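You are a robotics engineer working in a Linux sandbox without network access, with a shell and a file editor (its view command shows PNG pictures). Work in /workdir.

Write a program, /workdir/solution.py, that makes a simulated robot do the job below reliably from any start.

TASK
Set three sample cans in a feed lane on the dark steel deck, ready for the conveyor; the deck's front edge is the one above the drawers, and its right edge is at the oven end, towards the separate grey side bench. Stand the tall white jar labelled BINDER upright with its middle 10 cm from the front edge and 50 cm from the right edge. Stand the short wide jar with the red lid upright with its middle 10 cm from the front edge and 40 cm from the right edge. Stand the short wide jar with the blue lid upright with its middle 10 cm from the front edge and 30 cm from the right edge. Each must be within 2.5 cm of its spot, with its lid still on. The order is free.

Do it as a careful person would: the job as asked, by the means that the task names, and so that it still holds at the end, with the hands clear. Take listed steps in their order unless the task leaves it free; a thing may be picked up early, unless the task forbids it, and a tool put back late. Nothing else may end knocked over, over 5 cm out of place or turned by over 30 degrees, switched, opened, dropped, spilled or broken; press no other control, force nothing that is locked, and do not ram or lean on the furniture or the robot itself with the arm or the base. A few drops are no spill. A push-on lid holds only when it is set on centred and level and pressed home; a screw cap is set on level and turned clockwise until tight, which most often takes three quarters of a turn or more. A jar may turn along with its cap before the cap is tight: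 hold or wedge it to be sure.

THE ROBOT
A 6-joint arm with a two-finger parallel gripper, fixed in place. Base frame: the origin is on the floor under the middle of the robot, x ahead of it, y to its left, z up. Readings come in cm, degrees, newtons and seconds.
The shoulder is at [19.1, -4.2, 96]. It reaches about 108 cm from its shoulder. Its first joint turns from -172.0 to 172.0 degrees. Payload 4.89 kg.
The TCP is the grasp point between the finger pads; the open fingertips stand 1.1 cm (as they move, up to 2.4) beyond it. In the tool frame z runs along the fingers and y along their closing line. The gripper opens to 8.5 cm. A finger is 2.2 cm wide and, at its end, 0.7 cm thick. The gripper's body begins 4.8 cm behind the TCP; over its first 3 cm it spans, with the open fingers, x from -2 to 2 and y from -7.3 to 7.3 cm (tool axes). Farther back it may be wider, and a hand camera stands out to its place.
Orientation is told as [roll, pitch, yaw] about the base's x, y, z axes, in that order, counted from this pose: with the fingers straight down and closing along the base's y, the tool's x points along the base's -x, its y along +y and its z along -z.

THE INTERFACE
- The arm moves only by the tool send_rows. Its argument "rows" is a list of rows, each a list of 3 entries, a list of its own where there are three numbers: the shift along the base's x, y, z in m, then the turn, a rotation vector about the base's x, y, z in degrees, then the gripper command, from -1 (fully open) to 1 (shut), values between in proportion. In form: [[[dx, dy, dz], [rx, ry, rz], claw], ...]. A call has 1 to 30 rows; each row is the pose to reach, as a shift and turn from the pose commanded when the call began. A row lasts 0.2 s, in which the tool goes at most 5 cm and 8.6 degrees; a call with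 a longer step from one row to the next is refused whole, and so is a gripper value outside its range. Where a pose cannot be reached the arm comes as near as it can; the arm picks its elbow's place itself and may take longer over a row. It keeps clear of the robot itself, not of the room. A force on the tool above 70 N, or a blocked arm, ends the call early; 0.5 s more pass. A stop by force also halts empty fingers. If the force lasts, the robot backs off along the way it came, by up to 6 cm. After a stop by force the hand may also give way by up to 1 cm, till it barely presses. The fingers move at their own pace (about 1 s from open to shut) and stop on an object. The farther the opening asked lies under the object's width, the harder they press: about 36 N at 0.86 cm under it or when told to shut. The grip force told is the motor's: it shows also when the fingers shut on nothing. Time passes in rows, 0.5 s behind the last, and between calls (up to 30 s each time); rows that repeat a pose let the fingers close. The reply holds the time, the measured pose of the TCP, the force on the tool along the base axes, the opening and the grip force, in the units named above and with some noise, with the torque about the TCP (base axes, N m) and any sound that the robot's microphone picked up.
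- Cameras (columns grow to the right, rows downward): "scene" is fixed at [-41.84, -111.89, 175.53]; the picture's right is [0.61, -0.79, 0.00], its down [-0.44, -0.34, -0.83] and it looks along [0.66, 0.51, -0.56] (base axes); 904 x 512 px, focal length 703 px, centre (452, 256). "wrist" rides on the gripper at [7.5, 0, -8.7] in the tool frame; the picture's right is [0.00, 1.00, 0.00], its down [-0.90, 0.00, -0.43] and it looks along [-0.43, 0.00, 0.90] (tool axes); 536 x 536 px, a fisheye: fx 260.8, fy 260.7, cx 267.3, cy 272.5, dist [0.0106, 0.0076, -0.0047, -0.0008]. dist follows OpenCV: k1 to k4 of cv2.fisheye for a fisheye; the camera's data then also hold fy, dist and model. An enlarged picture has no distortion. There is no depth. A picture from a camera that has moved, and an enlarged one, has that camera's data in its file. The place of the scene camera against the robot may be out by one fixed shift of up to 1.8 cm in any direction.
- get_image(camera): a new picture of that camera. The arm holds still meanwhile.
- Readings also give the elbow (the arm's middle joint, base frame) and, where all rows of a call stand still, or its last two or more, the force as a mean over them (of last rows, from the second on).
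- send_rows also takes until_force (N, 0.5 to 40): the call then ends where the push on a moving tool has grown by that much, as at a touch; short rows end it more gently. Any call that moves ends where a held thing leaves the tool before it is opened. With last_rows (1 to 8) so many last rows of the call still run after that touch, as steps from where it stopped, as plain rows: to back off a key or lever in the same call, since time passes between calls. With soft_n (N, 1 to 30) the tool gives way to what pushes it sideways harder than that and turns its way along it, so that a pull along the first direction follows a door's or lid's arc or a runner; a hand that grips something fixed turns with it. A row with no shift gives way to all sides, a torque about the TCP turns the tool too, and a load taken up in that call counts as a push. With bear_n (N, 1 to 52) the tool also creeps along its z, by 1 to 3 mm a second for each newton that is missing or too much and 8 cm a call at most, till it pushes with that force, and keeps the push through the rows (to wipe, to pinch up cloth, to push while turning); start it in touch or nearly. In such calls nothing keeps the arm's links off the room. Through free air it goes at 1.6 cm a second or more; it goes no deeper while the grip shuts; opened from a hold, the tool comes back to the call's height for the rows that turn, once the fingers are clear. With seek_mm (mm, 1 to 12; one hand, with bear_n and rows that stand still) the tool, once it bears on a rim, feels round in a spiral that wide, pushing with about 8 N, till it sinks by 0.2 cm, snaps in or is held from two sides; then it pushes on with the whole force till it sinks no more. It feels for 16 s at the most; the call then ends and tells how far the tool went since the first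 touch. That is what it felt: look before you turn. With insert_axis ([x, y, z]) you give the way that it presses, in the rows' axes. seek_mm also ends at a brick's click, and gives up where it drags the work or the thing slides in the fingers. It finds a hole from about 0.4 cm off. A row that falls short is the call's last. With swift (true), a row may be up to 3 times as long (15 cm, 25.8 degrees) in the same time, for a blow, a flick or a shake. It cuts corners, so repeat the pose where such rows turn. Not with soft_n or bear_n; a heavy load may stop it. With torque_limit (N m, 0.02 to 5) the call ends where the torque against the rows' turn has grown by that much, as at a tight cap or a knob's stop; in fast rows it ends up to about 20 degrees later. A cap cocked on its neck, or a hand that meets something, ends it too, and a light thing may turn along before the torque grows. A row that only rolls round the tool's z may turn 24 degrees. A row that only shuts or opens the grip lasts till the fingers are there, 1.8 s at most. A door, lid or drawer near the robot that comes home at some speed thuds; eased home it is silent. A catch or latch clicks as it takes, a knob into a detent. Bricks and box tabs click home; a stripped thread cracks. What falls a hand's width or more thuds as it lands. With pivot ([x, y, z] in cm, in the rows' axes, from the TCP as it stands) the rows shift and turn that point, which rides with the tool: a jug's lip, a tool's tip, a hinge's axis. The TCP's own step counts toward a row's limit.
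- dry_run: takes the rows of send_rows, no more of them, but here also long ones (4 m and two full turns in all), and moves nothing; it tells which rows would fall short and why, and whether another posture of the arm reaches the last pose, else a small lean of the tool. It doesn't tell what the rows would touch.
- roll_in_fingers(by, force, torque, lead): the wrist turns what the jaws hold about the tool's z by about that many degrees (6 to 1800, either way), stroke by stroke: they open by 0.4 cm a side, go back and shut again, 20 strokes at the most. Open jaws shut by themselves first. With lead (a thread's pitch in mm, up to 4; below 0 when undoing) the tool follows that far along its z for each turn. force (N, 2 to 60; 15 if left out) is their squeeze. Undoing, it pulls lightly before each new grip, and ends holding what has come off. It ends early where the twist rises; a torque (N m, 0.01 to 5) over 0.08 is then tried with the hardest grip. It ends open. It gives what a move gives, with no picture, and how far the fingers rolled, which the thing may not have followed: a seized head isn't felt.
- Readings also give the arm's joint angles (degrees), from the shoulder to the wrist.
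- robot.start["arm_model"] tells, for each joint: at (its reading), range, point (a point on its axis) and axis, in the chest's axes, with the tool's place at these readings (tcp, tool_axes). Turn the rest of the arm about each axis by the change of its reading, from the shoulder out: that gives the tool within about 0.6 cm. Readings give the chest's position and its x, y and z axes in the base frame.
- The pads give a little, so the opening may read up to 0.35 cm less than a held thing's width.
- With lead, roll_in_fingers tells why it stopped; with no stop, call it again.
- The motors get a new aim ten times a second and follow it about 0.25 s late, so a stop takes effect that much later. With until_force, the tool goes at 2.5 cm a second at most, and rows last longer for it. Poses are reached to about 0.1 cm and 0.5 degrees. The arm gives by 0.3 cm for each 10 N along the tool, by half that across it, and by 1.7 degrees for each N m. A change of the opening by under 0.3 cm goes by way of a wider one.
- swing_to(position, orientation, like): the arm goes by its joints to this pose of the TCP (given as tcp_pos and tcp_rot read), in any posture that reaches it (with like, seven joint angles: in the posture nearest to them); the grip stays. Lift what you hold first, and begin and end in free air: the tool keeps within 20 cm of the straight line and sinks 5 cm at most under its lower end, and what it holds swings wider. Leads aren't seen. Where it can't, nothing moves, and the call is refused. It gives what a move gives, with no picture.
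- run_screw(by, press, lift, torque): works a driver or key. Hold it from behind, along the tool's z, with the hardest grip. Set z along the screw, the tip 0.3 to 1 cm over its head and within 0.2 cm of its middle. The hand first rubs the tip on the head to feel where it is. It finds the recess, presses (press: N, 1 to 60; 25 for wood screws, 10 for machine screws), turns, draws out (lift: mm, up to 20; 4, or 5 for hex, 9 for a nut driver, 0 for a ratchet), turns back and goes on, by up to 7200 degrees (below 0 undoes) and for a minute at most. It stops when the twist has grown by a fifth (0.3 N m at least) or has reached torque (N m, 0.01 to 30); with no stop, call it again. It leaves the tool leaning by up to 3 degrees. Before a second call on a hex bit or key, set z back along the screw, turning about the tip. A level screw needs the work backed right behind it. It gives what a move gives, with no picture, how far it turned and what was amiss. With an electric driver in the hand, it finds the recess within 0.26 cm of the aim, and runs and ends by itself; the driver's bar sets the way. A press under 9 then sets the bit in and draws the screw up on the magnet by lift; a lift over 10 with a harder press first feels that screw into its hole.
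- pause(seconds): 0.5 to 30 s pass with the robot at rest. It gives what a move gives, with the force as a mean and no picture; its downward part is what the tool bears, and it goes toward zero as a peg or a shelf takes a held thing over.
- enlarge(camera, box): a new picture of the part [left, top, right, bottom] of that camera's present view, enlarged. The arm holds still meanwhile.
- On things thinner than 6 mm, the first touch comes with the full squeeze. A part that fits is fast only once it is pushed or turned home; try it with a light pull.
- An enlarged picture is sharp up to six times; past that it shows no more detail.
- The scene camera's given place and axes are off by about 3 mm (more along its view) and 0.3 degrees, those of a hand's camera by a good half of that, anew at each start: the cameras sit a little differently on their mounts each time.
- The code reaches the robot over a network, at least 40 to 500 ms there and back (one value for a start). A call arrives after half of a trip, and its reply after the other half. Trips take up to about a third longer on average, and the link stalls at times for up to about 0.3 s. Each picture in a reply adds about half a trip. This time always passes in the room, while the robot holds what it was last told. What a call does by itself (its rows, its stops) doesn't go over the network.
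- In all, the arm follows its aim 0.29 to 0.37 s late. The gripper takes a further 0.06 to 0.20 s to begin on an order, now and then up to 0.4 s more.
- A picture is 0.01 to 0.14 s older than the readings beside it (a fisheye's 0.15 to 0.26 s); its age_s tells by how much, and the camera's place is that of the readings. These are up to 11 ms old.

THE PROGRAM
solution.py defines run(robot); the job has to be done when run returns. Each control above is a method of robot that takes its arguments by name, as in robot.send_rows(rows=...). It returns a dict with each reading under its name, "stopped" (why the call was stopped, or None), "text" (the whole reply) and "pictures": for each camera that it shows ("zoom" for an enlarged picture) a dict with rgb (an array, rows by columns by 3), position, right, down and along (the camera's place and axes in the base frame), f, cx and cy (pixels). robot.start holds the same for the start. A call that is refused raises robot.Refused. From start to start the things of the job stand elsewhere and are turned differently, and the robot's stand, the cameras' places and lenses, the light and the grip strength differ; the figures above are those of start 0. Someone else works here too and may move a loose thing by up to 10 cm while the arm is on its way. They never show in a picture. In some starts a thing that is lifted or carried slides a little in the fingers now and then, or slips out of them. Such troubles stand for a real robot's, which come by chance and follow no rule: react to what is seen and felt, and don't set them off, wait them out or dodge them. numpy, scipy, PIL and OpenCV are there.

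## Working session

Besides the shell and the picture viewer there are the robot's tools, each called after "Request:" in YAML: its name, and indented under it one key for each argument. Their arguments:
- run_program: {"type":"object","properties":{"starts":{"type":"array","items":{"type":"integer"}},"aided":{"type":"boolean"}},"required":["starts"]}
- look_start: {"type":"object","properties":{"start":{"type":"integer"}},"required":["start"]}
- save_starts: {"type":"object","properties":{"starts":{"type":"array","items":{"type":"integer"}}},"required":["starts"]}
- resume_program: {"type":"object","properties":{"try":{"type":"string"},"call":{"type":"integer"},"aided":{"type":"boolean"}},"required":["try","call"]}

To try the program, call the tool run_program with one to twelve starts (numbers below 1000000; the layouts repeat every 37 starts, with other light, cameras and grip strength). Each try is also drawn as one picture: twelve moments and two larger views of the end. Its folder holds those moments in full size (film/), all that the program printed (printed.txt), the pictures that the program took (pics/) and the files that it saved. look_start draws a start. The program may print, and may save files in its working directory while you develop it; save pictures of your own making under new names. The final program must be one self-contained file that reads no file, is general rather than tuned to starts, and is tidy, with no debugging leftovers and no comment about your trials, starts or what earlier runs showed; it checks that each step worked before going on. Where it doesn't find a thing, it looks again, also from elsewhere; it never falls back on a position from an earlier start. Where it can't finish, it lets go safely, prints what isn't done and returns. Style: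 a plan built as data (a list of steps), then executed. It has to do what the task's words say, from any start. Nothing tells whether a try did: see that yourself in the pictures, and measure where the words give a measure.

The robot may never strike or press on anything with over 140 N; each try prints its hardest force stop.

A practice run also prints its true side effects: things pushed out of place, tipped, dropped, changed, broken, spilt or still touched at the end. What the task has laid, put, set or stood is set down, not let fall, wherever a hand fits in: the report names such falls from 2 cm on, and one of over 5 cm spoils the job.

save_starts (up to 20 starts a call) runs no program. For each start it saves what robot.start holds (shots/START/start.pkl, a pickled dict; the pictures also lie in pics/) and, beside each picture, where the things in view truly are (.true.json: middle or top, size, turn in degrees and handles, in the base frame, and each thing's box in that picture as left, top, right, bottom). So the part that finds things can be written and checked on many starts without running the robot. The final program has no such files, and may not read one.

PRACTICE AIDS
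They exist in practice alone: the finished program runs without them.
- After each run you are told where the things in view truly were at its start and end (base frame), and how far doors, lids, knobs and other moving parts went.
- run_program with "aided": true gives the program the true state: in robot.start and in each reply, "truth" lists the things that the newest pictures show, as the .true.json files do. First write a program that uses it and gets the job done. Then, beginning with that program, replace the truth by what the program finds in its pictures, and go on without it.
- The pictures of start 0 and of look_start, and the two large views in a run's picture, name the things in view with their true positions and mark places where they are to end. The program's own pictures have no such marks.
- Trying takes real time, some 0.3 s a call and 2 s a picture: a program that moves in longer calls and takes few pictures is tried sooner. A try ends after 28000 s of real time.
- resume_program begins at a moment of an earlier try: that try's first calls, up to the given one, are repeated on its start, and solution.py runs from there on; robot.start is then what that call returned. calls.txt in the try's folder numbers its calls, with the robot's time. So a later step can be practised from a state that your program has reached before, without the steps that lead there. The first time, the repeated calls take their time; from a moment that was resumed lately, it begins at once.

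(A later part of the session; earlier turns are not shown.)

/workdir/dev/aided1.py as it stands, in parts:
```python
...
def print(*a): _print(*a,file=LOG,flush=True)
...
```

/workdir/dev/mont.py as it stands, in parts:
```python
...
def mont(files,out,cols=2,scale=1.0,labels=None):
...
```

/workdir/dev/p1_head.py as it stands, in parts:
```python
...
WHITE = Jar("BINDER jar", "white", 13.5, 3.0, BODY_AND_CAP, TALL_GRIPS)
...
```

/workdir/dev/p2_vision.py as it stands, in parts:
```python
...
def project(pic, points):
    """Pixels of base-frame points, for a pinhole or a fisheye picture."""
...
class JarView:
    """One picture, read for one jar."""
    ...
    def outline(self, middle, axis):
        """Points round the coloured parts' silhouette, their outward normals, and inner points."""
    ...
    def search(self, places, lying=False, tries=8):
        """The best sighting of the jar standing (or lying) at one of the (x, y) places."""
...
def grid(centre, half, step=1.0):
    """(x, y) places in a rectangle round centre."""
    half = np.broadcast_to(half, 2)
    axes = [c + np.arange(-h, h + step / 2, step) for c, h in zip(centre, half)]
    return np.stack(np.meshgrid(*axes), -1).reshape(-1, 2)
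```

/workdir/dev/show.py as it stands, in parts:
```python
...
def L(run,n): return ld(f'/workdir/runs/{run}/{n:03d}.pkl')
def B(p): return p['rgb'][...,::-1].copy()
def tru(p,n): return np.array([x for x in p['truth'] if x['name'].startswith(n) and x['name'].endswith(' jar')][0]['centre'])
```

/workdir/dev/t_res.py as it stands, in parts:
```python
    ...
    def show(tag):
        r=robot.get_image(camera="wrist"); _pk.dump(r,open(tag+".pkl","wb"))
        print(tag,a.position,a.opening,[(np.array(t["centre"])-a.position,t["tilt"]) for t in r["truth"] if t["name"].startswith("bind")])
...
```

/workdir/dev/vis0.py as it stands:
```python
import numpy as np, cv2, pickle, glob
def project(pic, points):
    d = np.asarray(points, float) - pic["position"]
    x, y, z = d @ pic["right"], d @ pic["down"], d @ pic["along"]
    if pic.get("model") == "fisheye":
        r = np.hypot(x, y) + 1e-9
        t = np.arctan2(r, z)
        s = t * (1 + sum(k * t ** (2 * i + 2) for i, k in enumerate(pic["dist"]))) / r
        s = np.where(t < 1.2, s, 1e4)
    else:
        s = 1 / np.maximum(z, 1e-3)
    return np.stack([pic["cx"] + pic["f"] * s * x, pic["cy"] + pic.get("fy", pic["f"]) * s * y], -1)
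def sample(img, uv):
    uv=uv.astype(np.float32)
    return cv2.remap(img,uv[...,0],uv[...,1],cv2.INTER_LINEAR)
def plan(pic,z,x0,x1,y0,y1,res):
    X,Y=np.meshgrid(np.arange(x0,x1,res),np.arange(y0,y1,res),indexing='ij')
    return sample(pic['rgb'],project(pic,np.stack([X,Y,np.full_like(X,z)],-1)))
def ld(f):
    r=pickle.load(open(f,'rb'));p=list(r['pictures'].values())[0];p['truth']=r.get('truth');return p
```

```bash
cd /workdir/dev; cat p9_dev.py; cat t_drop.py; cat show.py; cat t_hold.py; cat ana.py; ls ../runs | tail; cat ../runs/017_start200012/log.txt | tail -100
```

```text
# ---- development logging
import pickle as _pk
_LOG = open("log.txt", "w")
np.set_printoptions(precision=2, suppress=True, linewidth=200)
def _log(*a): print(*a, file=_LOG, flush=True)
_N = [0]
class _Spy:
    def __init__(s, r): s._r = r; s.start = r.start; s.Refused = r.Refused
    def __getattr__(s, n):
        f = getattr(s._r, n)
        def call(**k):
            r = f(**k); _N[0] += 1
            if "pictures" in r and r["pictures"]:
                _pk.dump(r, open("%03d.pkl" % _N[0], "wb"))
                _log(_N[0], n, k, [(t["name"][:4], t["centre"], t["tilt"]) for t in r.get("truth", []) if t["name"].endswith(" jar")])
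            elif "tcp_pos" in r:
                _log(_N[0], n, len(k.get("rows", [])), "t", r["clock"], r["tcp_pos"], r["tcp_rot"], "F", r["wrist_force"], "w", r["gripper_width"], r["gripper_force"], r["stopped"] or "", [l for l in r["text"].split("\n") if "sound" in l or "heard" in l] or "")
                if r["stopped"] and "as much as was asked" not in r["stopped"]: print("STOP", _N[0], r["tcp_pos"], r["stopped"][:90])
            return r
        return call
def _trace(cls, name, show=False):
    f = getattr(cls, name)
    def g(self, *a, **k):
        r = f(self, *a, **k)
        _log("   ", name, a[0].colour if a and isinstance(a[0], Jar) else "", "->", r[0] if isinstance(r, tuple) else r)
        if show and not r: print("!", name, a[0].colour, "call", _N[0])
        return r
    setattr(cls, name, g)
for _n in ("sight", "choose_hold"): _trace(Job, _n)
for _n in ("pick", "carry"): _trace(Job, _n, True)
_md = Job.measure_deck
def _m(self):
    _md(self); _log("DECK", self.deck); print("deck", self.deck.corner[:2], "yaw %.2f" % np.degrees(self.deck.inward[1]))
Job.measure_deck = _m
_run = run
def run(robot): _run(_Spy(robot))

def run(robot):
    r0=robot; robot=_Spy(robot)
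    J=Job(robot); a=J.arm
    def T(name):
        r=robot.get_image(camera="wrist")
        t=[t for t in r["truth"] if t["name"]==name][0]
        return np.array(t["centre"]),t["tilt"]
    J.measure_deck()
    for jar in SPOTS: J.attempt("stand_on_spot",jar)
    for jar,name,g,lean in ((WHITE,"binder jar",TALL_GRIPS[0],42),(RED,"iron ore jar",SHORT_GRIPS[0],20)):
        out=[]
        for i in range(7):
            a.travel(J.viewpoint(10,70,28,0,8))
            c,tilt=T(name)
            if tilt>10: out.append("TILT %s %s"%(tilt,c)); break
            p=Pose(c*[1,1,0]+(80+g.height)*UP,a.bearing(c),lean)
            a.travel(p.backed(10)); a.set_opening(g.opening); a.move(p,speed=6); a.set_opening(0)
            ok=a.move(p.shifted(8*UP),speed=6)
            v=J.deck.distances(c)[1]; tv=55 if v>68 else 82
            q=J.viewpoint(15,tv,g.height+8,0,lean); d=unit(q.position-a.position)
            if ok:
                rows=[[(d*min(3*k-1.5,21)/100).tolist(),[0,0,0],1 if k<3 else -1] for k in range(1,9)]
                a.reading=robot.send_rows(rows=rows)
            else: out.append("LOST")
            a.set_opening(8.4); J.withdraw(); out.append("ok")
        print(jar.colour,out)
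        if jar is WHITE: J.known.pop(WHITE,None); J.attempt("stand_on_spot",WHITE) if tilt>10 else None
        if jar is WHITE and tilt<10:
            a.travel(J.viewpoint(10,70,28,0,8)); c,tilt=T(name); p=Pose(c*[1,1,0]+(80+g.height)*UP,a.bearing(c),lean)
            a.travel(p.backed(10)); a.move(p,speed=6); a.set_opening(0); q=J.viewpoint(62,115,g.height+10,0,42)
            a.move(p.shifted(10*UP),J.viewpoint(28,76,19.8,0,42),q); J.held=g; J.lower(89.8); J.let_go()
import sys; sys.path.insert(0,"/workdir/dev")
exec(''.join(open('/workdir/dev/'+f).read() for f in ('p1_head.py','p2_vision.py','p3_deck.py','p4_arm.py','p5_task.py')))
from vis0 import ld
from mont import mont
import glob
def L(run,n): return ld(f'/workdir/runs/{run}/{n:03d}.pkl')
def B(p): return p['rgb'][...,::-1].copy()
def tru(p,n): return np.array([x for x in p['truth'] if x['name'].startswith(n) and x['name'].endswith(' jar')][0]['centre'])
exec(open('/workdir/dev/show.py').read())
import pickle,types,time
np.set_printoptions(precision=2,suppress=True)
class R: pass
rob=R(); rob.start=pickle.load(open('/workdir/shots/0/start.pkl','rb'))
ims=[]
for a in sys.argv[1:]:
    run,c=a.split(':'); jar={'w':WHITE,'b':BLUE,'r':RED}[c[0]]
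    lines=open(f'/workdir/runs/{run}/log.txt').read().split('\n')
    k=[i for i,l in enumerate(lines) if 'choose_' in l and jar.colour in l][int(c[1:] or 0)]
    n=int(lines[k-2].split()[0])
    p=L(run,n); J=Job(rob); st=[x for x in p["truth"] if x["name"].startswith("front deck")]; c=(st[0].get("top") or st[0]["centre"]) if st else [34,-30]; J.deck=Deck(np.array([c[0]-13,c[1]-83,80.]),level(0.))
    t=tru(p,{'white':'bind','blue':'lime','red':'iron'}[jar.colour])
    seen=J.sight(jar,p,grid(t[:2],5)); room=Surroundings(p,jar,seen)
    t0=time.time(); h=J.choose_hold(jar,seen,room,[])
    print(run,n,jar.colour,h.grip.height,'turn',round(h.pose.azimuth-J.arm.bearing(seen.middle)),'az',round(h.pose.azimuth),h.pose.lean,room.ways_out(180,3)[0],round(time.time()-t0,2))
    size=161; cells=grid(room.centre,16,0.2).reshape(size,size,2)
    im=np.nan_to_num(sample(p['rgb'].astype(np.float32),p,np.dstack([cells,np.full((size,size),80.)])))[...,::-1].copy()
    im[room.distance<0]=im[room.distance<0]*0.6+np.array([0,0,100])
    im=cv2.resize(im.astype(np.uint8),None,fx=2.5,fy=2.5)
    for q in swept_points(h.pose,h.grip.opening):
        if q[2]<80+jar.height+0.5: cv2.circle(im,tuple(((q[:2]-room.centre+16)/0.2*2.5).astype(int).tolist()),1,(0,255,0),-1)
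    cv2.circle(im,(201,201),int(jar.radius*12.5),(255,255,0),1)
    ims.append(im)
mont(ims,'/workdir/dev/m0.png',cols=4)
import sys,re,glob,ast,numpy as np
for d in sys.argv[1:]:
    L=open(d+'/log.txt').read().split('\n')
    pos={};out=[];scores={};hold=[];touch=[]
    for l in L:
        m=re.match(r'(\d+) get_image .*?\} (\[.*\])',l)
        if m:
            for n,c,t in ast.literal_eval(m[2]):
                if n in pos and 0.25<np.linalg.norm(np.subtract(c,pos[n]))<25: out.append(f'{n}@{m[1]} {np.round(np.subtract(c,pos[n]),1)} tilt{t}')
                pos[n]=c
        m=re.match(r'\s+sight (\w+) -> (None|.*score=(?:np.float64\()?([\d.]+))',l)
        if m: scores.setdefault(m[1][0],[]).append(float(m[3]) if m[3] else 0)
        m=re.match(r'\s+choose_hold (\w+) -> .*height=([\d.]+).*azimuth=(?:np.float64\()?([-\d.]+).*lean=(\d+)',l)
        if m: hold.append(f'{m[1][0]}{m[2]}/{float(m[3]):.0f}/{m[4]}'); h=float(m[2])
        m=re.match(r'(\d+) send_rows \d+ t [\d.]+ (\[.*?\]) .* w ([\d.]+) .*as much as',l)
        if m: touch.append('%.1f'%(ast.literal_eval(m[2])[2]-80-h)+'w'+m[3][:3])
    print(d.split('start')[-1],' '.join(hold),'| touch',' '.join(touch),'| min',' '.join(f'{k}{min([x for x in v if x] or [0]):.2f}'+'!'*v.count(0) for k,v in scores.items()),out or '')
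013_start200010
013_start200011
013_start200012
014_start200005
015_start200005
016_start200005
016_start200012
016_start55
017_start200005
017_start200012
    choose_hold white -> Hold(grip=Grip(height=9.8, width=6.0, opening=7.8, leans=(42, 50, 58), cost=0.0), pose=Pose(position=array([ 37.32, -40.42,  83.  ]), azimuth=np.float64(1.5), lean=0), cost=5.0)
158 send_rows 13 t 415.9 [37.36, -40.57, 92.9] [0.1, -0.1, 2.0] F [0.2, 0.3, -0.4] w 8.28 0.1  
159 send_rows 3 t 417.4 [37.36, -40.56, 92.91] [0.1, -0.1, 2.0] F [-0.5, -0.2, -0.5] w 7.86 0.1  
160 get_image {'camera': 'wrist'} [('bind', [34.1, -40.7, 82.9], 90), ('iron', [31.0, -72.9, 83.1], 0), ('lime', [31.1, -82.8, 83.1], 0)]
    sight white -> Sighting(middle=array([ 34.02, -40.5 ,  83.  ]), axis=array([1.  , 0.03, 0.  ]), score=0.8230326104147707)
161 send_rows 8 t 421.8 [37.11, -40.41, 89.18] [0.1, -0.1, 1.5] F [0.2, -1.0, -0.6] w 7.86 0.0  
162 get_image {'camera': 'wrist'} [('bind', [34.1, -40.7, 82.9], 90), ('iron', [31.0, -72.9, 83.1], 0), ('lime', [31.1, -82.8, 83.1], 0)]
    sight white -> Sighting(middle=array([ 34.07, -40.45,  83.  ]), axis=array([1.  , 0.03, 0.  ]), score=0.8378268039743659)
163 send_rows 13 t 427.2 [37.15, -40.32, 82.96] [0.2, -0.1, 1.5] F [0.6, 0.5, -0.5] w 7.86 0.1  
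164 send_rows 3 t 428.9 [37.13, -40.33, 82.99] [-0.1, 0.1, 1.5] F [-0.1, -0.7, 0.2] w 5.95 24.3  
    pick white -> True
165 send_rows 9 t 431.3 [37.17, -40.3, 90.97] [-0.1, 0.0, 1.5] F [0.2, -0.1, -1.2] w 5.95 23.4  
166 send_rows 3 t 432.6 [37.06, -40.76, 90.92] [0.0, 0.0, -0.1] F [-0.2, -0.1, -0.4] w 5.95 23.9  
    carry white -> True
167 send_rows 23 t 437.7 [37.08, -40.74, 83.01] [0.0, 0.0, -0.1] F [0.4, 0.0, 1.1] w 5.95 24.3 stopped in row 22: the force on the tool changed by as much as was asked; the commanded pose now lies on the row's line, as far along as the tool got 
168 send_rows 3 t 439.4 [37.08, -40.73, 83.01] [0.0, 0.0, -0.1] F [0.4, -1.0, -0.3] w 8.27 0.1  
169 send_rows 8 t 441.7 [36.99, -40.74, 92.97] [0.0, 0.0, -0.1] F [-0.4, -0.9, 0.2] w 8.27 0.0  
170 send_rows 13 t 445.0 [39.58, -43.98, 106.01] [0.1, 0.2, -52.7] F [0.3, -0.9, -0.6] w 8.27 0.2  
171 get_image {'camera': 'wrist'} [('bind', [34.0, -40.8, 82.9], 90), ('iron', [31.0, -72.9, 83.1], 0), ('lime', [31.1, -82.8, 83.1], 0)]
    sight white -> Sighting(middle=array([ 34.18, -40.54,  83.  ]), axis=array([1.  , 0.03, 0.  ]), score=0.8847276678534115)
    choose_hold white -> Hold(grip=Grip(height=9.8, width=6.0, opening=7.8, leans=(42, 50, 58), cost=0.0), pose=Pose(position=array([ 37.23, -40.46,  83.  ]), azimuth=np.float64(1.5), lean=0), cost=5.0)
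172 send_rows 13 t 451.2 [37.12, -40.32, 92.88] [0.1, -0.1, 1.5] F [0.0, -0.3, 0.2] w 8.27 0.1  
173 send_rows 3 t 452.7 [37.2, -40.38, 92.9] [0.1, -0.2, 1.5] F [-0.4, -0.2, 0.0] w 7.89 0.1  
174 get_image {'camera': 'wrist'} [('bind', [34.0, -40.8, 82.9], 90), ('iron', [31.0, -72.9, 83.1], 0), ('lime', [31.1, -82.8, 83.1], 0)]
    sight white -> Sighting(middle=array([ 33.93, -40.54,  83.  ]), axis=array([1.  , 0.03, 0.  ]), score=0.8164825001136166)
175 send_rows 8 t 457.6 [37.03, -40.46, 89.05] [0.1, -0.2, 1.5] F [0.3, 0.3, 0.4] w 7.89 0.2  
176 get_image {'camera': 'wrist'} [('bind', [34.0, -40.8, 82.9], 90), ('iron', [31.0, -72.9, 83.1], 0), ('lime', [31.1, -82.8, 83.1], 0)]
    sight white -> Sighting(middle=array([ 33.98, -40.54,  83.  ]), axis=array([1.  , 0.01, 0.  ]), score=0.834961397928943)
177 send_rows 13 t 462.8 [36.93, -40.43, 82.96] [-0.3, 0.2, 1.5] F [0.7, -0.2, -0.1] w 7.89 0.2  
178 send_rows 3 t 464.6 [36.93, -40.43, 82.98] [-0.3, 0.2, 1.5] F [0.0, -0.3, 0.2] w 5.98 24.2  
    pick white -> True
179 send_rows 9 t 467.1 [37.07, -40.4, 91.03] [0.2, 0.1, 1.5] F [-0.1, 0.6, -0.4] w 5.98 24.5  
180 send_rows 3 t 468.4 [37.04, -40.79, 90.99] [0.2, 0.1, 0.4] F [0.4, -1.1, -0.7] w 5.98 24.7  
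    carry white -> True
181 send_rows 23 t 473.1 [36.98, -40.72, 83.75] [-0.3, 0.1, 0.0] F [0.2, -0.1, 0.0] w 5.98 24.7 stopped in row 20: the force on the tool changed by as much as was asked; the commanded pose now lies on the row's line, as far along as the tool got 
182 send_rows 3 t 474.8 [36.98, -40.72, 83.75] [-0.3, 0.1, 0.0] F [0.7, -0.3, -0.4] w 8.28 0.0  
183 send_rows 8 t 477.1 [37.0, -40.82, 93.63] [0.0, -0.2, 0.0] F [-0.2, -0.3, -0.7] w 8.28 0.1  
184 send_rows 8 t 479.4 [37.09, -40.82, 104.06] [0.0, -0.2, 0.0] F [0.7, -0.7, -0.3] w 8.28 0.1  
185 send_rows 11 t 482.3 [31.09, -42.72, 108.0] [0.2, -7.7, -59.4] F [0.1, -0.9, -0.6] w 8.28 0.1  
186 get_image {'camera': 'wrist'} [('bind', [34.0, -40.9, 82.9], 90), ('iron', [31.0, -72.9, 83.1], 0), ('lime', [31.1, -82.8, 83.1], 0)]
187 send_rows 12 t 485.5 [29.88, -69.66, 93.89] [-0.2, -20.1, -71.0] F [-0.3, -0.4, 0.3] w 8.28 0.0  
188 send_rows 3 t 487.0 [29.88, -69.66, 93.9] [-0.2, -20.1, -71.0] F [0.7, 0.3, -0.1] w 7.47 0.1  
189 send_rows 11 t 489.9 [30.98, -72.9, 84.37] [-0.2, -20.1, -71.0] F [-0.3, -1.4, 0.1] w 7.47 0.1  
190 send_rows 3 t 491.7 [31.0, -72.9, 84.38] [0.0, -20.0, -71.3] F [-0.8, 0.5, 0.4] w 5.51 24.8  
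191 send_rows 9 t 494.2 [30.92, -72.93, 92.26] [0.1, -20.0, -71.3] F [0.4, -0.2, -0.5] w 5.51 24.7  
192 send_rows 8 t 496.5 [33.53, -52.07, 92.21] [0.1, -20.1, -71.3] F [-0.3, 0.3, -0.9] w 8.47 0.0  
193 send_rows 3 t 497.8 [33.53, -52.08, 92.21] [0.1, -20.0, -71.3] F [-0.5, 0.9, -0.2] w 8.47 0.1  
194 send_rows 8 t 500.1 [32.33, -48.81, 101.75] [0.1, -20.0, -71.3] F [-0.2, 0.4, 0.7] w 8.47 0.1  
195 send_rows 5 t 501.8 [31.06, -42.67, 108.03] [0.0, -8.2, -59.3] F [-0.1, -1.1, 0.7] w 8.47 0.1  
196 get_image {'camera': 'wrist'} [('bind', [34.0, -40.9, 82.9], 90), ('iron', [29.7, -68.8, 83.1], 0), ('lime', [31.1, -82.8, 83.1], 0)]
197 send_rows 11 t 504.8 [28.57, -65.67, 93.78] [0.2, -19.9, -71.0] F [0.6, 0.0, -0.5] w 8.47 0.0  
198 send_rows 3 t 506.4 [28.57, -65.67, 93.78] [0.2, -19.9, -71.0] F [-0.4, -0.3, -0.7] w 7.4 0.0  
199 send_rows 11 t 509.3 [29.8, -68.69, 84.41] [-0.3, -20.0, -70.8] F [-0.6, -0.4, -0.1] w 7.4 0.1  
200 send_rows 3 t 511.0 [29.76, -68.74, 84.43] [-0.3, -20.0, -71.2] F [-0.8, -0.3, 0.3] w 5.5 24.4  
201 send_rows 9 t 513.5 [29.57, -68.76, 92.51] [0.2, -19.9, -70.8] F [-0.7, 0.0, -0.4] w 5.5 24.4  
202 send_rows 8 t 515.8 [33.16, -48.14, 92.35] [0.2, -20.0, -70.8] F [0.1, 0.1, -0.1] w 8.49 0.0  
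203 send_rows 3 t 517.1 [33.16, -48.15, 92.35] [0.2, -19.9, -70.8] F [0.0, 0.4, 0.4] w 8.49 0.0  
204 send_rows 8 t 519.4 [31.97, -44.84, 101.67] [-0.2, -20.1, -70.6] F [-1.2, -0.2, -0.8] w 8.49 0.1  
205 send_rows 5 t 521.0 [31.05, -42.77, 108.05] [-0.1, -8.1, -59.7] F [-0.2, 0.1, 0.5] w 8.49 0.0  
206 get_image {'camera': 'wrist'} [('bind', [34.0, -40.9, 82.9], 90), ('iron', [30.7, -63.3, 83.1], 0), ('lime', [31.1, -82.8, 83.1], 0)]
207 send_rows 10 t 523.9 [29.38, -60.26, 93.76] [0.1, -19.6, -68.7] F [0.5, 0.1, 0.0] w 8.49 0.0  
208 send_rows 3 t 525.6 [29.38, -60.26, 93.76] [0.1, -19.6, -68.7] F [-0.1, -0.1, 0.0] w 7.42 0.0  
209 send_rows 11 t 528.5 [30.8, -63.17, 84.48] [-0.1, -20.1, -68.7] F [-0.4, -0.6, -0.3] w 7.42 0.1  
210 send_rows 3 t 530.4 [30.8, -63.17, 84.5] [-0.1, -20.1, -68.7] F [0.2, 0.0, 0.6] w 5.53 24.3  
211 send_rows 9 t 532.9 [30.83, -63.31, 92.3] [-0.1, -20.1, -68.7] F [0.5, 0.7, -0.6] w 5.53 24.8  
212 send_rows 8 t 535.2 [34.06, -42.6, 92.49] [-0.1, -20.2, -68.7] F [0.2, 0.6, -0.3] w 8.5 0.1  
213 send_rows 3 t 536.5 [34.06, -42.64, 92.49] [0.0, -20.1, -68.7] F [0.7, 0.2, -0.3] w 8.5 0.1  
214 send_rows 8 t 538.8 [32.76, -39.36, 101.74] [0.0, -20.1, -68.7] F [-0.4, 1.1, 0.2] w 8.5 0.0  
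215 send_rows 5 t 540.5 [30.97, -42.68, 108.08] [0.1, -8.0, -59.6] F [-0.5, 0.1, 0.5] w 8.5 0.1  
216 get_image {'camera': 'wrist'} [('bind', [34.0, -40.9, 82.9], 90), ('iron', [31.8, -57.5, 83.1], 0), ('lime', [31.1, -82.8, 83.1], 0)]
217 send_rows 8 t 542.9 [30.52, -54.36, 93.86] [-0.1, -19.9, -65.9] F [-0.1, -0.4, -0.1] w 8.5 0.1  
218 send_rows 3 t 544.5 [30.52, -54.35, 93.87] [-0.2, -19.9, -65.9] F [-0.4, 0.0, 0.9] w 7.41 0.1  
219 send_rows 11 t 547.4 [31.75, -57.47, 84.35] [0.1, -20.2, -65.9] F [-0.8, -1.2, 0.0] w 7.41 0.1  
220 send_rows 3 t 549.3 [31.75, -57.46, 84.37] [0.1, -20.2, -65.9] F [-0.2, -0.6, -0.2] w 5.5 24.3  
221 send_rows 9 t 551.8 [31.79, -57.72, 92.36] [0.2, -19.7, -66.0] F [-0.9, 0.2, -0.1] w 5.5 24.9  
222 send_rows 8 t 554.1 [34.99, -36.94, 92.43] [0.2, -19.9, -66.0] F [0.0, 0.5, 0.3] w 8.51 0.2  
223 send_rows 3 t 555.3 [34.99, -36.97, 92.43] [0.3, -19.8, -66.0] F [0.0, -1.0, 1.2] w 8.51 0.1  
224 send_rows 8 t 557.6 [33.73, -33.8, 101.86] [-0.2, -20.0, -65.9] F [0.8, 0.2, -0.4] w 8.51 0.1  
225 send_rows 6 t 559.5 [30.9, -42.7, 107.88] [0.3, -7.9, -59.6] F [1.0, -0.1, 0.5] w 8.51 0.0  
226 get_image {'camera': 'wrist'} [('bind', [34.0, -40.9, 82.9], 90), ('iron', [32.6, -53.2, 83.1], 0), ('lime', [31.1, -82.8, 83.1], 0)]
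227 send_rows 7 t 561.7 [31.21, -50.16, 93.85] [-0.1, -20.0, -63.4] F [-0.3, -0.7, -1.2] w 8.51 0.2  
228 send_rows 3 t 563.4 [31.21, -50.16, 93.85] [-0.1, -20.0, -63.4] F [0.2, 0.0, 0.0] w 7.4 0.1  
229 send_rows 11 t 566.3 [32.55, -53.19, 84.45] [-0.1, -20.0, -63.4] F [-0.7, 0.1, 0.5] w 7.4 0.0  
230 send_rows 3 t 568.2 [32.54, -53.18, 84.48] [-0.1, -20.0, -63.4] F [0.4, 0.2, -0.9] w 5.52 24.6  
231 send_rows 9 t 570.7 [32.62, -53.11, 92.37] [-0.1, -20.0, -63.4] F [0.2, 0.0, -0.7] w 5.52 24.5  
232 send_rows 8 t 573.0 [35.78, -32.25, 92.21] [-0.2, -20.1, -63.5] F [0.0, -0.1, -0.9] w 8.53 0.1  
233 send_rows 3 t 574.2 [35.78, -32.3, 92.2] [-0.1, -20.0, -63.4] F [0.6, -0.2, 0.1] w 8.53 0.1  
234 send_rows 8 t 576.5 [34.15, -29.36, 101.72] [-0.1, -20.0, -63.4] F [-0.2, 0.5, 0.0] w 8.53 0.0  
235 send_rows 7 t 578.6 [31.01, -42.72, 108.06] [0.2, -7.9, -59.8] F [-0.2, 0.3, 0.7] w 8.53 0.0  
236 get_image {'camera': 'wrist'} [('bind', [34.0, -40.9, 82.9], 90), ('iron', [33.7, -46.5, 83.1], 0), ('lime', [31.1, -82.8, 83.1], 0)]
237 send_rows 6 t 580.6 [32.06, -43.47, 93.88] [-0.1, -19.9, -59.1] F [0.4, -0.5, -0.4] w 8.53 0.0  
238 send_rows 3 t 582.1 [32.06, -43.48, 93.88] [-0.1, -19.9, -59.1] F [0.4, -0.2, 0.0] w 7.44 0.0  
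239 send_rows 11 t 585.0 [33.69, -46.52, 84.29] [-0.1, -19.9, -59.1] F [0.0, 0.1, 0.3] w 7.4 0.0  
240 send_rows 3 t 586.8 [33.69, -46.52, 84.32] [-0.1, -19.9, -59.1] F [0.5, -0.4, 0.9] w 5.51 24.5  
241 send_rows 9 t 589.3 [33.8, -46.53, 92.41] [0.0, -20.3, -59.6] F [-0.3, -0.5, -0.1] w 5.51 24.2  
242 send_rows 8 t 591.6 [36.72, -25.83, 92.36] [0.0, -20.5, -59.7] F [0.7, -0.8, -0.5] w 8.54 0.1  
243 send_rows 3 t 592.9 [36.71, -25.87, 92.39] [0.1, -20.4, -59.7] F [0.0, 0.3, -0.2] w 8.54 0.1  
244 send_rows 8 t 595.2 [34.84, -22.73, 101.73] [0.1, -20.4, -59.7] F [0.9, 0.2, -0.2] w 8.54 0.1  
245 send_rows 8 t 597.5 [30.92, -42.74, 107.84] [0.1, -7.7, -59.4] F [0.2, -0.3, -0.2] w 8.54 0.1  
246 get_image {'camera': 'wrist'} [('bind', [33.9, -41.1, 82.9], 90), ('iron', [33.7, -29.9, 82.6], 86), ('lime', [31.1, -82.8, 83.1], 0)]
```

```bash
cd /workdir/dev; grep -n "choose_hold\|pick white\|carry white" ../runs/017_start200012/log.txt | cut -c1-260 | sed 's/Hold(grip=Grip(height=/H /; s/width.*cost=0.0), pose=Pose(position=array//'; echo; grep -n "choose_hold\|pick white\|carry white" ../runs/017_start200005/log.txt | sed 's/Hold(grip=Grip(height=/H /; s/width.*cost=0.0), pose=Pose(position=array//' | cut -c1-200; grep -n -B8 "pick white -> False" ../runs/017_start200012/log.txt | cut -c1-220
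```

```text
16:    choose_hold blue -> H 4.4, ([ 51.48, -37.24,  84.4 ]), azimuth=np.float64(-39.320932524942), lean=20), cost=0.0)
42:    choose_hold red -> H 4.4, ([ 51.42, -28.79,  84.4 ]), azimuth=np.float64(-32.37933208008465), lean=20), cost=0.0)
68:    choose_hold white -> H 9.8, ([103.93,  37.77,  89.8 ]), azimuth=np.float64(31.093521825877698), lean=50), cost=0.5493827160493827)
78:    pick white -> True
82:    carry white -> True
122:    choose_hold white -> H 9.8, ([ 38.6 , -67.43,  83.  ]), azimuth=np.float64(-63.000000000000014), lean=35), cost=np.float64(13.122985801978826))
132:    pick white -> True
135:    carry white -> True
142:    choose_hold white -> H 9.8, ([ 37.26, -40.6 ,  83.  ]), azimuth=np.float64(0.75), lean=-50), cost=0.0)
148:    pick white -> False
152:    choose_hold white -> H 9.8, ([ 37.11, -40.56,  83.  ]), azimuth=np.float64(1.5), lean=0), cost=5.0)
162:    pick white -> True
165:    carry white -> True
172:    choose_hold white -> H 9.8, ([ 37.38, -40.38,  83.  ]), azimuth=np.float64(0.75), lean=0), cost=5.0)
182:    pick white -> True
185:    carry white -> True
192:    choose_hold white -> H 9.8, ([ 37.22, -40.5 ,  83.  ]), azimuth=np.float64(-178.49999999999997), lean=0), cost=5.0)
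198:    pick white -> False
202:    choose_hold white -> H 9.8, ([ 37.27, -40.55,  83.  ]), azimuth=np.float64(1.5), lean=0), cost=5.0)
212:    pick white -> True
215:    carry white -> True
222:    choose_hold white -> H 9.8, ([ 37.32, -40.42,  83.  ]), azimuth=np.float64(1.5), lean=0), cost=5.0)
232:    pick white -> True
235:    carry white -> True
242:    choose_hold white -> H 9.8, ([ 37.23, -40.46,  83.  ]), azimuth=np.float64(1.5), lean=0), cost=5.0)
252:    pick white -> True
255:    carry white -> True

16:    choose_hold blue -> H 4.4, ([ 51.41, -34.22,  84.4 ]), azimuth=np.float64(-36.98810050965973), lean=20), cost=0.0)
42:    choose_hold red -> H 4.4, ([ 51.42, -25.67,  84.4 ]), azimuth=np.float64(-29.46205599980264), lean=20), cost=0.0)
68:    choose_hold white -> H 9.8, ([90.25,  2.58, 89.8 ]), azimuth=np.float64(11.761101346541231), lean=42), cost=0.04938271604938271)
78:    pick white -> True
82:    carry white -> True
119:    choose_hold white -> H 9.8, ([ 40.95, -66.14,  83.  ]), azimuth=np.float64(-46.0), lean=0), cost=5.0)
125:    pick white -> False
129:    choose_hold white -> H 9.8, ([ 35.83, -61.5 ,  89.8 ]), azimuth=np.float64(-59.122716122387516), lean=42), cost=0.012345679012345678)
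135:    pick white -> False
139:    choose_hold white -> H 9.8, ([ 40.85, -66.04,  83.  ]), azimuth=np.float64(-226.0), lean=0), cost=5.0)
149:    pick white -> True
152:    carry white -> True
159:    choose_hold white -> H 9.8, ([ 36.91, -40.62,  83.  ]), azimuth=np.float64(0.0), lean=-50), cost=0.0)
165:    pick white -> False
169:    choose_hold white -> H 9.8, ([ 36.86, -40.62,  83.  ]), azimuth=np.float64(0.0), lean=0), cost=5.0)
179:    pick white -> True
182:    carry white -> True
189:    choose_hold white -> H 9.8, ([ 37.08, -40.94,  83.  ]), azimuth=np.float64(-0.75), lean=0), cost=5.0)
199:    pick white -> True
202:    carry white -> True
209:    choose_hold white -> H 9.8, ([ 36.84, -40.93,  83.  ]), azimuth=np.float64(0.0), lean=0), cost=5.0)
219:    pick white -> True
222:    carry white -> True
229:    choose_hold white -> H 9.8, ([ 36.86, -40.84,  83.  ]), azimuth=np.float64(-0.75), lean=0), cost=5.0)
239:    pick white -> True
242:    carry white -> True
140-103 get_image {'camera': 'wrist'} [('bind', [34.0, -40.9, 82.9], 90), ('iron', [31.0, -72.9, 83.1], 0), ('lime', [31.1, -82.8, 83.1], 0)]
141-    sight white -> Sighting(middle=array([ 34.21, -40.64,  83.  ]), axis=array([1.  , 0.01, 0.  ]), score=0.8836627590377895)
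142-    choose_hold white -> Hold(grip=Grip(height=9.8, width=6.0, opening=7.8, leans=(42, 50, 58), cost=0.0), pose=Pose(position=array([ 37.26, -40.6 ,  83.  ]), azimuth=np.float64(0.75), lean=-50), cost=0.0)
143-104 send_rows 17 t 270.5 [44.79, -40.42, 89.47] [0.3, 50.2, 1.1] F [0.7, 0.6, 0.5] w 8.26 0.0  
144-105 send_rows 3 t 272.0 [44.79, -40.41, 89.46] [0.3, 50.2, 1.1] F [0.9, -0.1, 0.5] w 7.85 0.0  
145-106 get_image {'camera': 'wrist'} [('bind', [34.0, -40.9, 82.9], 90), ('iron', [31.0, -72.9, 83.1], 0), ('lime', [31.1, -82.8, 83.1], 0)]
146-    sight white -> None
147-107 send_rows 8 t 277.6 [52.51, -40.35, 95.93] [0.3, 50.2, 1.1] F [0.1, 0.2, 0.6] w 7.85 0.1  
148:    pick white -> False
--
190-137 get_image {'camera': 'wrist'} [('bind', [33.9, -40.8, 82.9], 90), ('iron', [31.0, -72.9, 83.1], 0), ('lime', [31.1, -82.8, 83.1], 0)]
191-    sight white -> Sighting(middle=array([ 34.17, -40.58,  83.  ]), axis=array([1.  , 0.03, 0.  ]), score=0.8821797686487727)
192-    choose_hold white -> Hold(grip=Grip(height=9.8, width=6.0, opening=7.8, leans=(42, 50, 58), cost=0.0), pose=Pose(position=array([ 37.22, -40.5 ,  83.  ]), azimuth=np.float64(-178.49999999999997), lean=0), cost=5.
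193-138 send_rows 23 t 362.3 [37.23, -40.48, 93.23] [0.2, 0.0, -178.6] F [0.4, 0.0, 0.1] w 8.26 0.1  
194-139 send_rows 3 t 363.8 [37.23, -40.48, 93.24] [0.2, 0.0, -178.6] F [-0.4, 0.4, -0.1] w 7.88 0.2  
195-140 get_image {'camera': 'wrist'} [('bind', [33.9, -40.8, 82.9], 90), ('iron', [31.0, -72.9, 83.1], 0), ('lime', [31.1, -82.8, 83.1], 0)]
196-    sight white -> None
197-141 send_rows 8 t 368.8 [37.24, -40.47, 102.97] [-0.1, -0.3, -178.6] F [-0.1, 0.5, 0.2] w 7.88 0.1  
198:    pick white -> False
```

```bash
cd /workdir/dev; cat > t_l1.py <<'E'
exec(open('/workdir/dev/show.py').read())
import re
ims=[]
for run,n in (('017_start200012',106),('017_start200012',140),('017_start200012',103),('017_start200005',90),('017_start200005',93),('017_start200005',96),('017_start200005',116),('017_start200012',246)):
    try: p=L(run,n)
    except Exception as e: print(run,n,e); continue
    pic=p['pictures']['wrist']
    im=B(pic); t=tru(p,'bind')
    v=JarView(pic,WHITE)
    s=v.search(grid(t[:2],4),lying=True); s2=v.search(grid(t[:2],4))
    print(run,n,t,s,s2.score)
    for q in project(pic,v.outline(s.middle,s.axis)[0]): cv2.circle(im,tuple(q.astype(int).tolist()),1,(0,255,0),-1)
    ims.append(im)
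mont(ims,'/workdir/dev/m0.png',cols=4)
E
python3 t_l1.py; cat mont.py; ls ../runs/017_start200005/*.pkl | tr '\n' ' ' | sed 's#../runs/017_start200005/##g'
```

```text
import sys,cv2,numpy as np
def mont(files,out,cols=2,scale=1.0,labels=None):
    ims=[cv2.imread(f) if isinstance(f,str) else f for f in files]
    ims=[cv2.resize(i,None,fx=scale,fy=scale,interpolation=cv2.INTER_AREA if scale<1 else cv2.INTER_CUBIC) for i in ims]
    h=max(i.shape[0] for i in ims);w=max(i.shape[1] for i in ims)
    rows=(len(ims)+cols-1)//cols
    M=np.zeros((rows*h,cols*w,3),np.uint8)
    for k,i in enumerate(ims):
        r,c=divmod(k,cols);M[r*h:r*h+i.shape[0],c*w:c*w+i.shape[1]]=i
        if labels: cv2.putText(M,str(labels[k]),(c*w+5,r*h+22),0,0.7,(0,255,255),2)
    cv2.imwrite(out,M)
002.pkl 004.pkl 005.pkl 007.pkl 008.pkl 010.pkl 012.pkl 015.pkl 017.pkl 026.pkl 028.pkl 030.pkl 033.pkl 035.pkl 044.pkl 046.pkl 048.pkl 051.pkl 053.pkl 063.pkl 065.pkl 075.pkl 077.pkl 079.pkl 081.pkl 083.pkl 085.pkl 087.pkl 090.pkl 093.pkl 096.pkl 099.pkl 102.pkl 104.pkl 113.pkl 116.pkl 119.pkl 122.pkl 124.pkl 133.pkl 136.pkl 138.pkl 147.pkl 150.pkl 152.pkl 161.pkl 164.pkl 166.pkl 176.pkl 186.pkl 196.pkl 206.pkl Traceback (most recent call last):
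  File "/workdir/dev/t_l1.py", line 7, in <module>
    pic=p['pictures']['wrist']
        ~^^^^^^^^^^^^
KeyError: 'pictures'
```

View /workdir/dev/m0.png

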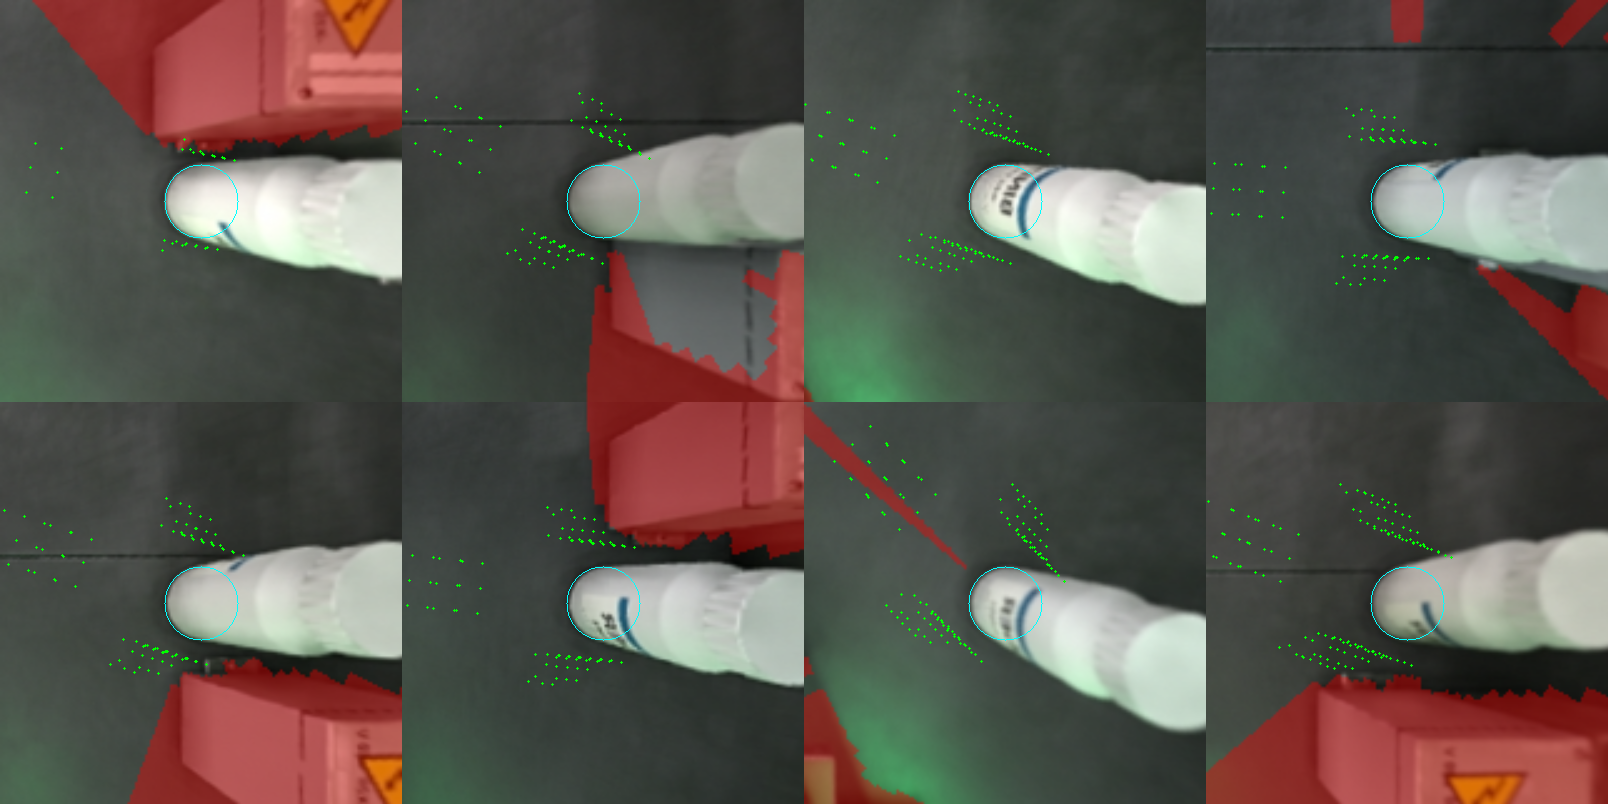

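```bash
cd /workdir/dev; cat vis0.py | head -20; sed -i "s/pic=p\['pictures'\]\['wrist'\]/pic=p/" t_l1.py; python3 t_l1.py
```

```text
import numpy as np, cv2, pickle, glob
def project(pic, points):
    d = np.asarray(points, float) - pic["position"]
    x, y, z = d @ pic["right"], d @ pic["down"], d @ pic["along"]
    if pic.get("model") == "fisheye":
        r = np.hypot(x, y) + 1e-9
        t = np.arctan2(r, z)
        s = t * (1 + sum(k * t ** (2 * i + 2) for i, k in enumerate(pic["dist"]))) / r
        s = np.where(t < 1.2, s, 1e4)
    else:
        s = 1 / np.maximum(z, 1e-3)
    return np.stack([pic["cx"] + pic["f"] * s * x, pic["cy"] + pic.get("fy", pic["f"]) * s * y], -1)
def sample(img, uv):
    uv=uv.astype(np.float32)
    return cv2.remap(img,uv[...,0],uv[...,1],cv2.INTER_LINEAR)
def plan(pic,z,x0,x1,y0,y1,res):
    X,Y=np.meshgrid(np.arange(x0,x1,res),np.arange(y0,y1,res),indexing='ij')
    return sample(pic['rgb'],project(pic,np.stack([X,Y,np.full_like(X,z)],-1)))
def ld(f):
    r=pickle.load(open(f,'rb'));p=list(r['pictures'].values())[0];p['truth']=r.get('truth');return p
017_start200012 106 [ 34.  -40.9  82.9] Sighting(middle=array([ 36.6 , -44.75,  83.  ]), axis=array([-0.02181489, -0.99976203,  0.        ]), score=0.19835970521693352) 0.15539734339129652
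017_start200012 140 [ 33.9 -40.8  82.9] Sighting(middle=array([ 34.25, -40.8 ,  83.  ]), axis=array([0.99976203, 0.02181489, 0.        ]), score=0.4620164223009162) 0.31025173380919036
017_start200012 103 [ 34.  -40.9  82.9] Sighting(middle=array([ 34.2 , -40.65,  83.  ]), axis=array([0.99991433, 0.0130896 , 0.        ]), score=0.8833716132329896) 0.41330536060403344
017_start200005 90 [ 38.8 -63.8  82.9] Sighting(middle=array([ 38.9, -64. ,  83. ]), axis=array([ 0.69465837, -0.7193398 ,  0.        ]), score=0.5446371527321663) 0.21315704513632738
017_start200005 93 [ 38.8 -63.8  82.9] Sighting(middle=array([ 38.8, -63.9,  83. ]), axis=array([ 0.69465837, -0.7193398 ,  0.        ]), score=0.8039207583062544) 0.8043694536344277
017_start200005 96 [ 38.8 -63.8  82.9] Sighting(middle=array([ 38.8, -64. ,  83. ]), axis=array([ 0.68518299, -0.72837097,  0.        ]), score=0.6029071661858207) 0.1872783802491462
017_start200005 116 [ 33.7 -40.6  82.9] Sighting(middle=array([ 35.8, -44.9,  83. ]), axis=array([-0.10452846, -0.9945219 ,  0.        ]), score=0.19293781050377845) 0.15746489187868412
017_start200012 246 [ 33.9 -41.1  82.9] Sighting(middle=array([ 33.95, -40.85,  83.  ]), axis=array([0.99144486, 0.13052619, 0.        ]), score=0.8525748455563593) 0.2943656364280969
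```

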